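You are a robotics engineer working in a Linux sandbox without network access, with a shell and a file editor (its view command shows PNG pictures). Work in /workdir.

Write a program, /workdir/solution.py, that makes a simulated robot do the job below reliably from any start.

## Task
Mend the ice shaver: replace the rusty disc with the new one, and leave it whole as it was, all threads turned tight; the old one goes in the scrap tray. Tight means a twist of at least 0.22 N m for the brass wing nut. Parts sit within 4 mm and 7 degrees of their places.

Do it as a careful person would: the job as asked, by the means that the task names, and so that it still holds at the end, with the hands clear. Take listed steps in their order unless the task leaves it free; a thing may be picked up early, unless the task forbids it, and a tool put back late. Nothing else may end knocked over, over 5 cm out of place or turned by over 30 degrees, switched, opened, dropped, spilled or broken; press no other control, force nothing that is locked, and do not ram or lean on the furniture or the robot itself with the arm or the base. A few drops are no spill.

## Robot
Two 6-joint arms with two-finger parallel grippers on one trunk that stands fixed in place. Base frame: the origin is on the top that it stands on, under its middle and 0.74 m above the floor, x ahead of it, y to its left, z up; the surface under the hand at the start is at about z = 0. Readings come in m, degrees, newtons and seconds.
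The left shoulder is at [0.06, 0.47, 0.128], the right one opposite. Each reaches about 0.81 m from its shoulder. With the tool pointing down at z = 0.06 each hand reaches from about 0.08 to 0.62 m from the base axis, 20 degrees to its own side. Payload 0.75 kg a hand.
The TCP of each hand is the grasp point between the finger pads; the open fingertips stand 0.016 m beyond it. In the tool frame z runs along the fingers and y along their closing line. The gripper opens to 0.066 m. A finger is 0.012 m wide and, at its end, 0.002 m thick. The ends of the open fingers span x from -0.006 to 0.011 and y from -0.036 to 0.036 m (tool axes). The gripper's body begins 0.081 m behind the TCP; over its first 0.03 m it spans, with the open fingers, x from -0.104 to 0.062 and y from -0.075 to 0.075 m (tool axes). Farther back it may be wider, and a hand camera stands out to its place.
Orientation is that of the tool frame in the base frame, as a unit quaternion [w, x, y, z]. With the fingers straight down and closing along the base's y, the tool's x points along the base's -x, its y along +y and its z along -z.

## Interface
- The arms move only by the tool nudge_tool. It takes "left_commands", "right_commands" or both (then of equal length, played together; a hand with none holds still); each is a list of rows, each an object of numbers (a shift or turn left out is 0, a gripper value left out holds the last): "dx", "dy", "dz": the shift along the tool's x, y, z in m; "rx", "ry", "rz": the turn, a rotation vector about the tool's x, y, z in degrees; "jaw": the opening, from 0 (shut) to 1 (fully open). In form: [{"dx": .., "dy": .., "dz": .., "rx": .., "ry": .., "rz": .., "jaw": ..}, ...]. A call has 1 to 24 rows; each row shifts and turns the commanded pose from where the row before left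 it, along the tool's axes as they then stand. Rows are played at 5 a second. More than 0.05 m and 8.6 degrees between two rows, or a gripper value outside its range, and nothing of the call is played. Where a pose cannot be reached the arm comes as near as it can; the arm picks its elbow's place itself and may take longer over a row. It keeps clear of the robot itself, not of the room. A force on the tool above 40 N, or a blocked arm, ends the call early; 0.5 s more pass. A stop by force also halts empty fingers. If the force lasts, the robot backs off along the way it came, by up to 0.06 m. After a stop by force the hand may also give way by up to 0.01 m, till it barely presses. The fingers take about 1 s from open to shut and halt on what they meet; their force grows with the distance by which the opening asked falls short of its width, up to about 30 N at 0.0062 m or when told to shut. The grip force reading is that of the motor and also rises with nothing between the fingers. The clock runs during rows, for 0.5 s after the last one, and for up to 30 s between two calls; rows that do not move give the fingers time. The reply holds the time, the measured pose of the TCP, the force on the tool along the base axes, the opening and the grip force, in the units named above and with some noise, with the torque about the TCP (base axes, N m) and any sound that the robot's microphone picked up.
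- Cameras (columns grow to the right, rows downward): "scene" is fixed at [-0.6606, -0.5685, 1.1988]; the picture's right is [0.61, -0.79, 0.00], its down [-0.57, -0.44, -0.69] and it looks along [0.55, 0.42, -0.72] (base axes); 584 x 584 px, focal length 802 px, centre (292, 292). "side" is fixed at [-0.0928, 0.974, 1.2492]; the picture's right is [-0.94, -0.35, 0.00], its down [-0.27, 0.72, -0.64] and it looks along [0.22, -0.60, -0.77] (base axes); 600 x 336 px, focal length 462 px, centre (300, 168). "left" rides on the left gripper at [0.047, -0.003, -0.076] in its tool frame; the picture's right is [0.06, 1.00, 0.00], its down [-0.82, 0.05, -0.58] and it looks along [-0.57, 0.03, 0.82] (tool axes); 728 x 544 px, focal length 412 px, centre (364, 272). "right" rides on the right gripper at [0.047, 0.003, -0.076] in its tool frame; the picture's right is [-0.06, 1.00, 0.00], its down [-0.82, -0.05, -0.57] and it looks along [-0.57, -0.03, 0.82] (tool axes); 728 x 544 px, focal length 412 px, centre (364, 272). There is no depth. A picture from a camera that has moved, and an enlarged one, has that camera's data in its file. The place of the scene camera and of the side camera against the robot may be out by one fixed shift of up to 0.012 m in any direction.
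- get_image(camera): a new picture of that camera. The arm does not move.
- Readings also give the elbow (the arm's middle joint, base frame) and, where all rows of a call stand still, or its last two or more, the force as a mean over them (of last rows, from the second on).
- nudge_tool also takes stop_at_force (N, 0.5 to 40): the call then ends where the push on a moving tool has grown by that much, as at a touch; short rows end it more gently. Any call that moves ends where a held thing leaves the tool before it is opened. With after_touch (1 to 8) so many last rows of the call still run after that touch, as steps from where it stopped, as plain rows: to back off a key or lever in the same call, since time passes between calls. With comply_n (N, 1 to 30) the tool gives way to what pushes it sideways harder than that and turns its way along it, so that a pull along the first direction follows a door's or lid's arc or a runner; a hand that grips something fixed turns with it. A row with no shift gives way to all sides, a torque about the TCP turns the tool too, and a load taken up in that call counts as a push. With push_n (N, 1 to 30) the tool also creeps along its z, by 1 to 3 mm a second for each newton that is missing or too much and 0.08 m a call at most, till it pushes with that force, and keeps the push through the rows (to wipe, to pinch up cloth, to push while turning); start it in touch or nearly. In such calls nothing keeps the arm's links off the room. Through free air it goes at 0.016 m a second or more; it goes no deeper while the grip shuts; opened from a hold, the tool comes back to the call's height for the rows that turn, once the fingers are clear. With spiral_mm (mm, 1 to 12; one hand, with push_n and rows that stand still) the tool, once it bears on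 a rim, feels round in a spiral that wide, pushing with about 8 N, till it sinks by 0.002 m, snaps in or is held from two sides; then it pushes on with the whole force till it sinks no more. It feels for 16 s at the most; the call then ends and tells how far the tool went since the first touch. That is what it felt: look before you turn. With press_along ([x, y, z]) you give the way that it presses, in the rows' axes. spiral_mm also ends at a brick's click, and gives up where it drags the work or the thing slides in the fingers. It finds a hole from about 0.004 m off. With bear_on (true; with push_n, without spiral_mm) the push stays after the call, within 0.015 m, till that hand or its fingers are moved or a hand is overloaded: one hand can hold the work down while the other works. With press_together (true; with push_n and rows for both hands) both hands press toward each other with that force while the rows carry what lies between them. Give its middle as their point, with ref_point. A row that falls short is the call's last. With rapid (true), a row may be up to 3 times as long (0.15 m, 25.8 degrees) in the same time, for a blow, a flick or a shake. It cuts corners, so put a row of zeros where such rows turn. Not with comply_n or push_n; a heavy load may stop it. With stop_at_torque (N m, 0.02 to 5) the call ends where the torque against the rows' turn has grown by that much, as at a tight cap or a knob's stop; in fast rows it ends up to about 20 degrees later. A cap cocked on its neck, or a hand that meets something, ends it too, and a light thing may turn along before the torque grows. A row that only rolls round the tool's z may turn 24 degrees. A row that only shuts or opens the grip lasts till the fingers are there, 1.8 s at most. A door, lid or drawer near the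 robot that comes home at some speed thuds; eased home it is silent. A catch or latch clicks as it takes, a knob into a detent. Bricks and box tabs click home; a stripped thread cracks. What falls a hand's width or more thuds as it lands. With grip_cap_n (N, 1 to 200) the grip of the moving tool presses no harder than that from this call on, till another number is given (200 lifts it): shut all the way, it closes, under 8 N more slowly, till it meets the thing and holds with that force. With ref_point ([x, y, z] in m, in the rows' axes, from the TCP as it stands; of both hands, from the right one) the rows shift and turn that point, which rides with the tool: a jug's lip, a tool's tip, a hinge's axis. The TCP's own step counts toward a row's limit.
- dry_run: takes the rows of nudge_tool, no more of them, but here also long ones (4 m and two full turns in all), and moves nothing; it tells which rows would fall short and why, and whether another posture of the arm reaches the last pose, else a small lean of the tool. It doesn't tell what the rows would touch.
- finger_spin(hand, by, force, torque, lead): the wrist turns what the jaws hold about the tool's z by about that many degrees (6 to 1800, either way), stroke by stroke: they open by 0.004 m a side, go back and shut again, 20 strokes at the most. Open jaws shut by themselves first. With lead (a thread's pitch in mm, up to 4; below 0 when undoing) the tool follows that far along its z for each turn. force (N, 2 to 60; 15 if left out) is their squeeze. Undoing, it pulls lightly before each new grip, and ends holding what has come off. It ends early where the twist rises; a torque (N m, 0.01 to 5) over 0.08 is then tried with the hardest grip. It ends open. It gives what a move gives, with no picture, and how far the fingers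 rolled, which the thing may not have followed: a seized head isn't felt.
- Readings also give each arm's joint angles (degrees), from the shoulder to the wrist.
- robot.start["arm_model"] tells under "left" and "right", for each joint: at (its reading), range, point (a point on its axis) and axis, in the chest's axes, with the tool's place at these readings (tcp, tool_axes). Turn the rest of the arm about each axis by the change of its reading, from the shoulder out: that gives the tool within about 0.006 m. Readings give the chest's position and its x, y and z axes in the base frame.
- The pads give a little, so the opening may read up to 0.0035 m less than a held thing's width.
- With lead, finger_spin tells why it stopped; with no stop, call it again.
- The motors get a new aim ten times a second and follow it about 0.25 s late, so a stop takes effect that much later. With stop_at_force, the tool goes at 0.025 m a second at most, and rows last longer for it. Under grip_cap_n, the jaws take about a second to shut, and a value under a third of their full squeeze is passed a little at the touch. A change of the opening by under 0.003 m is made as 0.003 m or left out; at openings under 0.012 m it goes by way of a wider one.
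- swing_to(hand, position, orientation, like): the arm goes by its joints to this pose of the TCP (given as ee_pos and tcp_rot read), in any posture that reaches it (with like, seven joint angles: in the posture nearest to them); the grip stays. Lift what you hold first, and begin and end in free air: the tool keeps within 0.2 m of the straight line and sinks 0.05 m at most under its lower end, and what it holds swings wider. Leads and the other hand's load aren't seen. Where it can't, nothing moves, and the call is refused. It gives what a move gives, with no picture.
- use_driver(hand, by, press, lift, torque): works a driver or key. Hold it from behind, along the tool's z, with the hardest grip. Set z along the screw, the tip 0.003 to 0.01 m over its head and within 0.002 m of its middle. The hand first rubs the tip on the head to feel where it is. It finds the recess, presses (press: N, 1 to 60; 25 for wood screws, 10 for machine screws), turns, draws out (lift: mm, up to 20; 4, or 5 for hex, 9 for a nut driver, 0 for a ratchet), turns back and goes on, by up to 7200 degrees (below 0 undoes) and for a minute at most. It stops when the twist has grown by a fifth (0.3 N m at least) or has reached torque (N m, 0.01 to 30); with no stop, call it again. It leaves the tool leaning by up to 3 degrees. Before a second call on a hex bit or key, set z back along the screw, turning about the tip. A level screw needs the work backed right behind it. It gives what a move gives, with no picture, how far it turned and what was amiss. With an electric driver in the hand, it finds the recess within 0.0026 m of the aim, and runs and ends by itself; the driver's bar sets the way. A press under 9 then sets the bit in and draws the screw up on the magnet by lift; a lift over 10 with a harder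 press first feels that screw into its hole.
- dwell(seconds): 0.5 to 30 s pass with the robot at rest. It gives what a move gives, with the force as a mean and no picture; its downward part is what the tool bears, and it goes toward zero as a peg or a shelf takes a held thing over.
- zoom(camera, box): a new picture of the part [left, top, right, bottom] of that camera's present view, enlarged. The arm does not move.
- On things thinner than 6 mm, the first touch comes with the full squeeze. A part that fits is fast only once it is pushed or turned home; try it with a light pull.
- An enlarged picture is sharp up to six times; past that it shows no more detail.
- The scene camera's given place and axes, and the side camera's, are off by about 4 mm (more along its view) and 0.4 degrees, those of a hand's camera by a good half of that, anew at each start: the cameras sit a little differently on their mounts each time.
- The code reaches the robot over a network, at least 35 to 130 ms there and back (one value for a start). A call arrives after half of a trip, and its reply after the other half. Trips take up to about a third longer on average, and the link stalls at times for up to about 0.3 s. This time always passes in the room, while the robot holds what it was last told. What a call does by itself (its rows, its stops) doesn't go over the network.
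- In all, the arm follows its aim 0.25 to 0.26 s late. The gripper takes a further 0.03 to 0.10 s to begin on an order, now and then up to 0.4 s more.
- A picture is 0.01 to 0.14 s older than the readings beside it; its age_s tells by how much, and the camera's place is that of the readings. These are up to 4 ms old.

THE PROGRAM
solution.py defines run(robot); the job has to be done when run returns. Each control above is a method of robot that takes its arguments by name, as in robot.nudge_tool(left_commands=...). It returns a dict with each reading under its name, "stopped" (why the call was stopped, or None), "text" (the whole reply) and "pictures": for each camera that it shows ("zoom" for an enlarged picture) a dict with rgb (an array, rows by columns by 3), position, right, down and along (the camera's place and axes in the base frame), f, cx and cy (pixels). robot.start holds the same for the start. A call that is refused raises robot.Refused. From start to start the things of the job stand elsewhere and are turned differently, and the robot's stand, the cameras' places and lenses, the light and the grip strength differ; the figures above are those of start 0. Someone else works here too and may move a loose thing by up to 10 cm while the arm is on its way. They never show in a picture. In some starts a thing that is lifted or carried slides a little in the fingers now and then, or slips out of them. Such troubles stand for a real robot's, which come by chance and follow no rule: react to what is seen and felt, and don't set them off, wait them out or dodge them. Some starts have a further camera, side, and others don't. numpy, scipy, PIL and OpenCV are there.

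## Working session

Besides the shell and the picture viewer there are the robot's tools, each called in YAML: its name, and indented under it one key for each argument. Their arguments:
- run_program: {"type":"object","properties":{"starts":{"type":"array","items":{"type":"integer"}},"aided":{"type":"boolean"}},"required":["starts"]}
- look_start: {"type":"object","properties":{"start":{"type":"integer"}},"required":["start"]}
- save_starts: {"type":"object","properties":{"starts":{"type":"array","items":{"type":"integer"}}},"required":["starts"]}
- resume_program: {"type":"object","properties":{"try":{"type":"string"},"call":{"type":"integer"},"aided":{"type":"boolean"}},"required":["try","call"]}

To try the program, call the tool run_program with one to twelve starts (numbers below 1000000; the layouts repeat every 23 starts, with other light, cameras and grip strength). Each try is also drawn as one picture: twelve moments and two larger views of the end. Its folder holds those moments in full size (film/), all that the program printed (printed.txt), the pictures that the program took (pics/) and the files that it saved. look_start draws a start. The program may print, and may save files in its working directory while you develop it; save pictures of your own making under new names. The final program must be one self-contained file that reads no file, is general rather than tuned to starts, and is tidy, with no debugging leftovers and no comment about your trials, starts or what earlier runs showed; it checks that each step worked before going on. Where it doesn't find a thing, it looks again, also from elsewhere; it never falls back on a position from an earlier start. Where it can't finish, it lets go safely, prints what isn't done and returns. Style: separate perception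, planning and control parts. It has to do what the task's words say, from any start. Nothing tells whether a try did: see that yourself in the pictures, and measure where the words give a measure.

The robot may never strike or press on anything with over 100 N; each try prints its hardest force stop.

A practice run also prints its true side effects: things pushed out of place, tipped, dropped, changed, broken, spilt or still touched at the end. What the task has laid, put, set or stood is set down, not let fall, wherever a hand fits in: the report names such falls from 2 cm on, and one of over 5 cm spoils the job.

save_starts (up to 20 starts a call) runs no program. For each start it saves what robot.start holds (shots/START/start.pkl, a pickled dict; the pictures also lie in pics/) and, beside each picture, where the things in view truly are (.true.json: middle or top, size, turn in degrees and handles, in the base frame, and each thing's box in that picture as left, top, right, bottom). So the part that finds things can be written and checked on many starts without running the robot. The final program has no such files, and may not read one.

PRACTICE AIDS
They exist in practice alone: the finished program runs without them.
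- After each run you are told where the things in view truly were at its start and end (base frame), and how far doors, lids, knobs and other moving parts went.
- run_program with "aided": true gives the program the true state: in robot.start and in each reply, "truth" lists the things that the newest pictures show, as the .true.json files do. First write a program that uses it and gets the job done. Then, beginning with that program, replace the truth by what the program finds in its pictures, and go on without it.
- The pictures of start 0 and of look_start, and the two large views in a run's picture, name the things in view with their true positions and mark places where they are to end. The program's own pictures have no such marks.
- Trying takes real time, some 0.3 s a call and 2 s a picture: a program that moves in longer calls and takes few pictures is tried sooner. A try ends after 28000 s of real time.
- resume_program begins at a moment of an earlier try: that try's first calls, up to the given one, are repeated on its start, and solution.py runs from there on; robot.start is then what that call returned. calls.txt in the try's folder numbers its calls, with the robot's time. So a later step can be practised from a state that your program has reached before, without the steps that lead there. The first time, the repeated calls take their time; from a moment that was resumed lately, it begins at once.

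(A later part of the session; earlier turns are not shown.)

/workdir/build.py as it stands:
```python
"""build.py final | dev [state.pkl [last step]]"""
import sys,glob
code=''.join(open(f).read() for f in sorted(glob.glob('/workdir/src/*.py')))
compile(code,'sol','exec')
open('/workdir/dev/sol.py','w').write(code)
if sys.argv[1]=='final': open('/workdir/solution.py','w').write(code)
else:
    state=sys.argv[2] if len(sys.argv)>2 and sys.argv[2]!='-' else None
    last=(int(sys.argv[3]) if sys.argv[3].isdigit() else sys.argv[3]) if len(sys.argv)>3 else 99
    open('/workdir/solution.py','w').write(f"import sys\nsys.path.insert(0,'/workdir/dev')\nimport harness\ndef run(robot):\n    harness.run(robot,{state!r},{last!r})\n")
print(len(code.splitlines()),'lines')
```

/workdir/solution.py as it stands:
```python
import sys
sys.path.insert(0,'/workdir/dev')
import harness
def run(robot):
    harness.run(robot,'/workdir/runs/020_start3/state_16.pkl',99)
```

```bash
cd /workdir && cut -c1-260 runs/021_start3/printed.txt | sed 's/| frame.*disc [0-9./]*/|/' | grep -v "roll 1[78]\|roll -1[78]\|jaws 1[45]" | head -60; python3 build.py dev - 99
```

```text
== 16 fit the right wing nut (call 982, 0 s real)
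  [ 985  1120] travel l (-114.9 77.1 109.7 h-111.8 t0.2) 2 calls miss [-1.0 -1.6  1.2  0.1 -0.1  0.0] 0.1s
  [ 986  1120] locate l right wing nut True (-115.0 77.3 -0.4 y-21.6 t0.0) true(-115 78 0 y-22 t0) err(0.0 -0.7 -1.2 y0) | rnut 0.99/57 0.2s
  [ 988  1123] travel l (-115.0 77.3 49.1 h-111.6 t0.0) 2 calls miss [-0.7 -0.2  0.0  0.1 -0.0 -0.6] 0.1s
  [ 989  1123] locate l right wing nut True (-115.4 77.6 -0.9 y-21.3 t0.1) true(-115 78 0 y-22 t0) err(-0.4 -0.4 -1.7 y1) | rnut 0.92/74 0.2s
  [ 990  1124] settle 1 [-0.2 -0.3  0.1  0.2 -0.1 -0.3]
  [ 993  1126] feel_to True (-114.5 78.6 20.5 h-111.3 t0.1) F[ 0.3 -1.8  4.6] lagz [ 0.1  0.3  0.1] Fz [ 5.1  3.9  4.6] xy [-0.8 -1.0]
  [ 996  1129] settle 3 [ 0.6 -0.1 -0.2  0.2  0.0 -0.1]
  [ 999  1132] check_load l right wing nut  (-116.5 77.5 51.4 y-20.7 t0.4) true(-116 78 51 y-22 t0) err(-0.6 -0.6 -0.4 y1) grip (-0.1 -0.5 18.9 h-90.2 t0.7) | rnut 0.93/113 0.2s
  [1004  1146] travel l (0.6 -77.6 208.1 h45.0 t0.0) 5 calls miss [ 0.7 -0.3  2.6 -0.3 -0.2  0.0] 0.3s
  [1006  1146] measure l right wing nut  (-0.3 -77.9 186.9 y134.8 t1.2) true(0 -78 186 y134 t1) err(-0.1 0.2 0.1 y1) grip (0.0 -0.5 18.8 h-89.6 t0.8) dT [ 0.5 -0.1  0.1 -0.2  0.1  0.2] dW [ 0.0  0.1  0.4] | frame 0.87/614 bar 0.88/251 spind 0.88/92 drum 0.98/3
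  [1007  1148] settle 1 [-0.4 -0.1 -0.1  0.1 -0.2 -0.3]
  [1009  1148] measure l right wing nut  (0.7 -77.7 172.4 y134.8 t0.1) true(1 -78 172 y134 t1) err(-0.3 0.3 0.6 y1) grip (0.0 -0.7 18.5 h-89.6 t0.1) dT [ 0.2  0.2 -0.2  0.1  0.0 -0.1] dW [ 0.1 -0.0  0.1] | frame 0.85/625 bar 0.86/231 spind 0.91/89 drum 0.98/40
  [1010  1150] settle 1 [-0.1 -0.2 -0.0 -0.0 -0.2 -0.3]
  [1015  1154] feel_to False (0.4 -77.4 187.8 h45.0 t0.1) F[ 1.4 -6.7 13.5] lagz [-0.1 -1.3 -1.4 -2.6 -4.0] Fz [-0.9  3.2  4.1  2.9 13.5] xy [ 0.1 -0.1]
  [1018  1158] yields False (-0.2 -77.8 187.3 h-134.4 t0.1) F[-0.7  3.6 -9.6]
  [1022  1161] measure l right wing nut  (-0.2 -78.1 168.5 y-44.4 t0.8) true(0 -78 168 y-45 t0) err(-0.1 -0.0 0.7 y1) dT [-0.1 -0.1  0.1  0.1 -0.1 -0.3] dW [ 0.1  0.2  0.3] | lnut 0.82/48 rnu
  [1026  1165] settle 4 [ 0.4 -0.2  0.8 -0.1  0.0  0.0]
  [1031  1173] settle 1 [ 0.2 -0.1 -0.0 -0.1  0.0  0.1]
  [1042  1190] settle 3 [-0.3 -0.1 -0.5 -0.3  0.0 -0.1]
  [1048  1198] measure l right wing nut  (-0.5 -77.7 166.2 y-40.9 t1.8) true(0 -78 165 y-41 t0) err(-0.2 0.0 0.4 y0) dT [-0.0 -0.2  0.2 -0.1  0.1 -0.0] dW [ 0.0 -0.1 -0.0] | 0.86 0.82 0.83 0.44 0.83 /158 1.2s
  [1049  1200] settle 1 [ 0.3  0.2 -0.6 -0.2 -0.1  0.1]
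  [1054  1208] settle 1 [-0.3 -0.2  0.4 -0.1 -0.0  0.3]
  [1059  1216] settle 1 [ 0.4  0.4  0.9  0.1  0.0  0.1]
  [1069  1231] measure l right wing nut  (0.4 -78.3 163.7 y-22.8 t1.6) true(0 -78 163 y-23 t0) err(0.1 -0.2 0.9 y0) dT [-0.0  0.0 -0.1  0.0 -0.0 -0.0] dW [-0.0 -0.0 -0.1] | lnut 0.83/48 rnut 
  [1075  1240] measure l right wing nut  (0.3 -78.3 162.9 y-22.7 t0.9) true(0 -78 162 y157 t0) err(0.1 -0.1 0.1 y0) dT [ 0.1  0.0 -0.0 -0.0  0.0  0.0] dW [-0.0  0.0 -0.0] | 0.88 0.69 0.69 0.69 0.69 /141 1.1s
  [1076  1242] roll 6 (0.3 -78.2 183.5 h51.1 t0.2) tw -0.03 lag -0.39 w 52.8 F[ 1.5 -2.9 -0.2]
  [1077  1242] roll -6 (0.3 -78.4 183.6 h45.5 t0.3) tw 0.03 lag 0.03 w 52.8 F[ 0.8 -4.7  0.5]
  [1080  1245] steady_twist 0.015
  [1082  1247] roll -10 (-0.5 -78.4 184.0 h36.0 t0.2) tw 0.09 lag 0.39 w 14.7 F[-0.5 -4.4  3.9]
  [1083  1248] roll -10 (-0.6 -78.3 183.9 h25.7 t0.2) tw 0.09 lag 0.09 w 14.7 F[-0.3 -3.1  0.3]
  [1084  1249] roll -10 (-0.6 -78.2 183.9 h15.8 t0.2) tw 0.04 lag 0.17 w 14.7 F[-0.6  2.4 -0.2]
  [1085  1249] roll -10 (-0.7 -78.1 183.9 h6.0 t0.2) tw 0.04 lag 0.36 w 14.7 F[ 0.3 -2.7  0.8]
  [1086  1250] roll -10 (-0.8 -77.8 183.7 h-3.9 t0.2) tw 0.06 lag 0.51 w 14.7 F[ 0.4  1.3  0.4]
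  [1087  1251] roll -10 (-0.8 -77.7 183.7 h-14.1 t0.2) tw 0.07 lag 0.29 w 14.7 F[-0.5  1.7  0.4]
  [1088  1252] roll -10 (-0.7 -77.5 183.6 h-24.1 t0.1) tw 0.07 lag 0.29 w 14.7 F[-1.9  6.1  0.3]
  [1089  1252] roll -10 (-0.7 -77.5 183.6 h-34.0 t0.1) tw 0.03 lag 0.40 w 14.7 F[ 0.9 -1.9  2.2]
  [1090  1253] roll -10 (-0.6 -77.3 183.6 h-44.2 t0.1) tw 0.05 lag 0.15 w 14.7 F[ 0.8 -1.3  0.8]
  [1091  1254] roll -10 (-0.5 -77.3 183.6 h-53.4 t0.1) tw 0.17 lag 0.93 w 14.7 F[ 0.4 -0.5  0.4]
  [1092  1255] roll -4 (-0.4 -77.3 183.6 h-57.2 t0.1) tw 0.19 lag 1.17 w 14.7 F[-1.4  3.2  0.0]
  [1093  1255] roll -4 (-0.4 -77.3 183.6 h-61.0 t0.1) tw 0.22 lag 1.38 w 14.7 F[-1.7  2.9  0.1]
  [1094  1256] roll -4 (-0.3 -77.3 183.6 h-64.8 t0.1) tw 0.28 lag 1.54 w 15.0 F[-1.3  3.0  0.8]
  [1095  1257] roll -4 (-0.3 -77.4 183.6 h-68.4 t0.1) tw 0.37 lag 1.96 w 15.0 F[-1.9  6.1 -0.7]
  [1096  1258] roll -4 (-0.2 -77.7 183.7 h-72.0 t0.1) tw 0.44 lag 2.32 w 15.0 F[-2.8  1.7  0.2]
  [1099  1260] steady_twist 0.387
  [1103  1263] measure l right wing nut  (-0.3 -77.8 162.6 y46.8 t0.4) true(0 -78 162 y47 t0) err(-0.2 0.2 -0.2 y-0) dT [-0.8 -0.5 -0.7  0.1 -0.1  0.1] dW [ 0.1  0.0 -0.0] | lnut 0.83/48 rnut
== 17 fit the hand wheel (call 1103, 115 s real)
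  [1106  1271] travel l (148.1 76.3 118.1 h-90.2 t0.3) 2 calls miss [-0.7 -0.0  0.2  0.0  0.3  0.2] 0.1s
  [1107  1271] locate l hand wheel True (148.2 79.9 -0.2 y-0.3 t0.4) true(149 80 0 y0 t0) err(-0.8 -0.2 -1.9 y-0) | wheel 0.91/378 0.2s
  [1109  1274] travel l (148.2 76.7 57.8 h-90.3 t0.4) 2 calls miss [-0.7  0.4 -0.0  0.1 -0.1  0.2] 0.1s
  [1110  1274] locate l hand wheel True (148.1 79.8 -0.1 y-0.2 t0.3) true(149 80 0 y0 t0) err(-0.8 -0.3 -1.8 y-0) | wheel 0.85/482 0.2s
  [1111  1275] settle 1 [-0.3 -0.4  0.2  0.0  0.2  0.4]
  [1114  1277] feel_to True (148.5 77.3 30.2 h-90.3 t0.3) F[ 0.5 -2.6  4.6] lagz [ 0.4 -0.1 -0.3] Fz [ 4.8  3.4  4.6] xy [-0.3 -0.7]
  [1115  1278] settle 1 [-0.4 -0.1 -0.3  0.1  0.2  0.1]
  [1116  1279] jaws 26.6 (148.8 76.8 28.2 h-90.3 t0.2) F[ 1.4 -2.6 -0.5]
  [1118  1281] check_load l hand wheel  (149.5 80.2 49.1 y-0.5 t0.3) true(150 80 49 y0 t0) err(-0.5 0.2 -1.6 y-1) grip (-0.2 -2.5 28.2 h-89.8 t0.5) | wheel 0.82/484 0.2s
  [1121  1287] travel l (-0.2 -2.5 249.2 h-89.8 t0.5) 3 calls miss [ 0.3 -0.2 -0.6  0.0 -0.1 -0.1] 0.1s
  [1123  1287] measure l hand wheel  (-0.6 0.0 221.8 y0.5 t0.4) true(0 0 221 y0 t0) err(-0.8 0.1 -0.9 y1) grip (0.1 -2.5 28.3 h-90.2 t0.2) dT [-0.3 -0.1  0.2 -0.1 -0.0  0.0] dW [-0.1 -0.1  0.2] | frame 0.87/342 wheel 0.84/650 bar 0.85/228 spind 0.90/114 drum 0
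  [1125  1290] settle 2 [-0.2 -0.1  0.9  0.1 -0.0 -0.1]
  [1127  1290] measure l hand wheel  (0.6 -0.0 203.1 y-1.0 t0.1) true(1 0 202 y-1 t0) err(-0.4 0.0 -1.7 y-0) grip (0.0 -2.5 28.2 h-90.1 t0.2) dT [ 0.0  0.5 -0.1  0.0 -0.1  0.1] dW [-0.2  0.0 -0.2] | frame 0.87/337 wheel 0.85/656 bar 0.85/228 spind 0.91/102 dru
1982 lines
```

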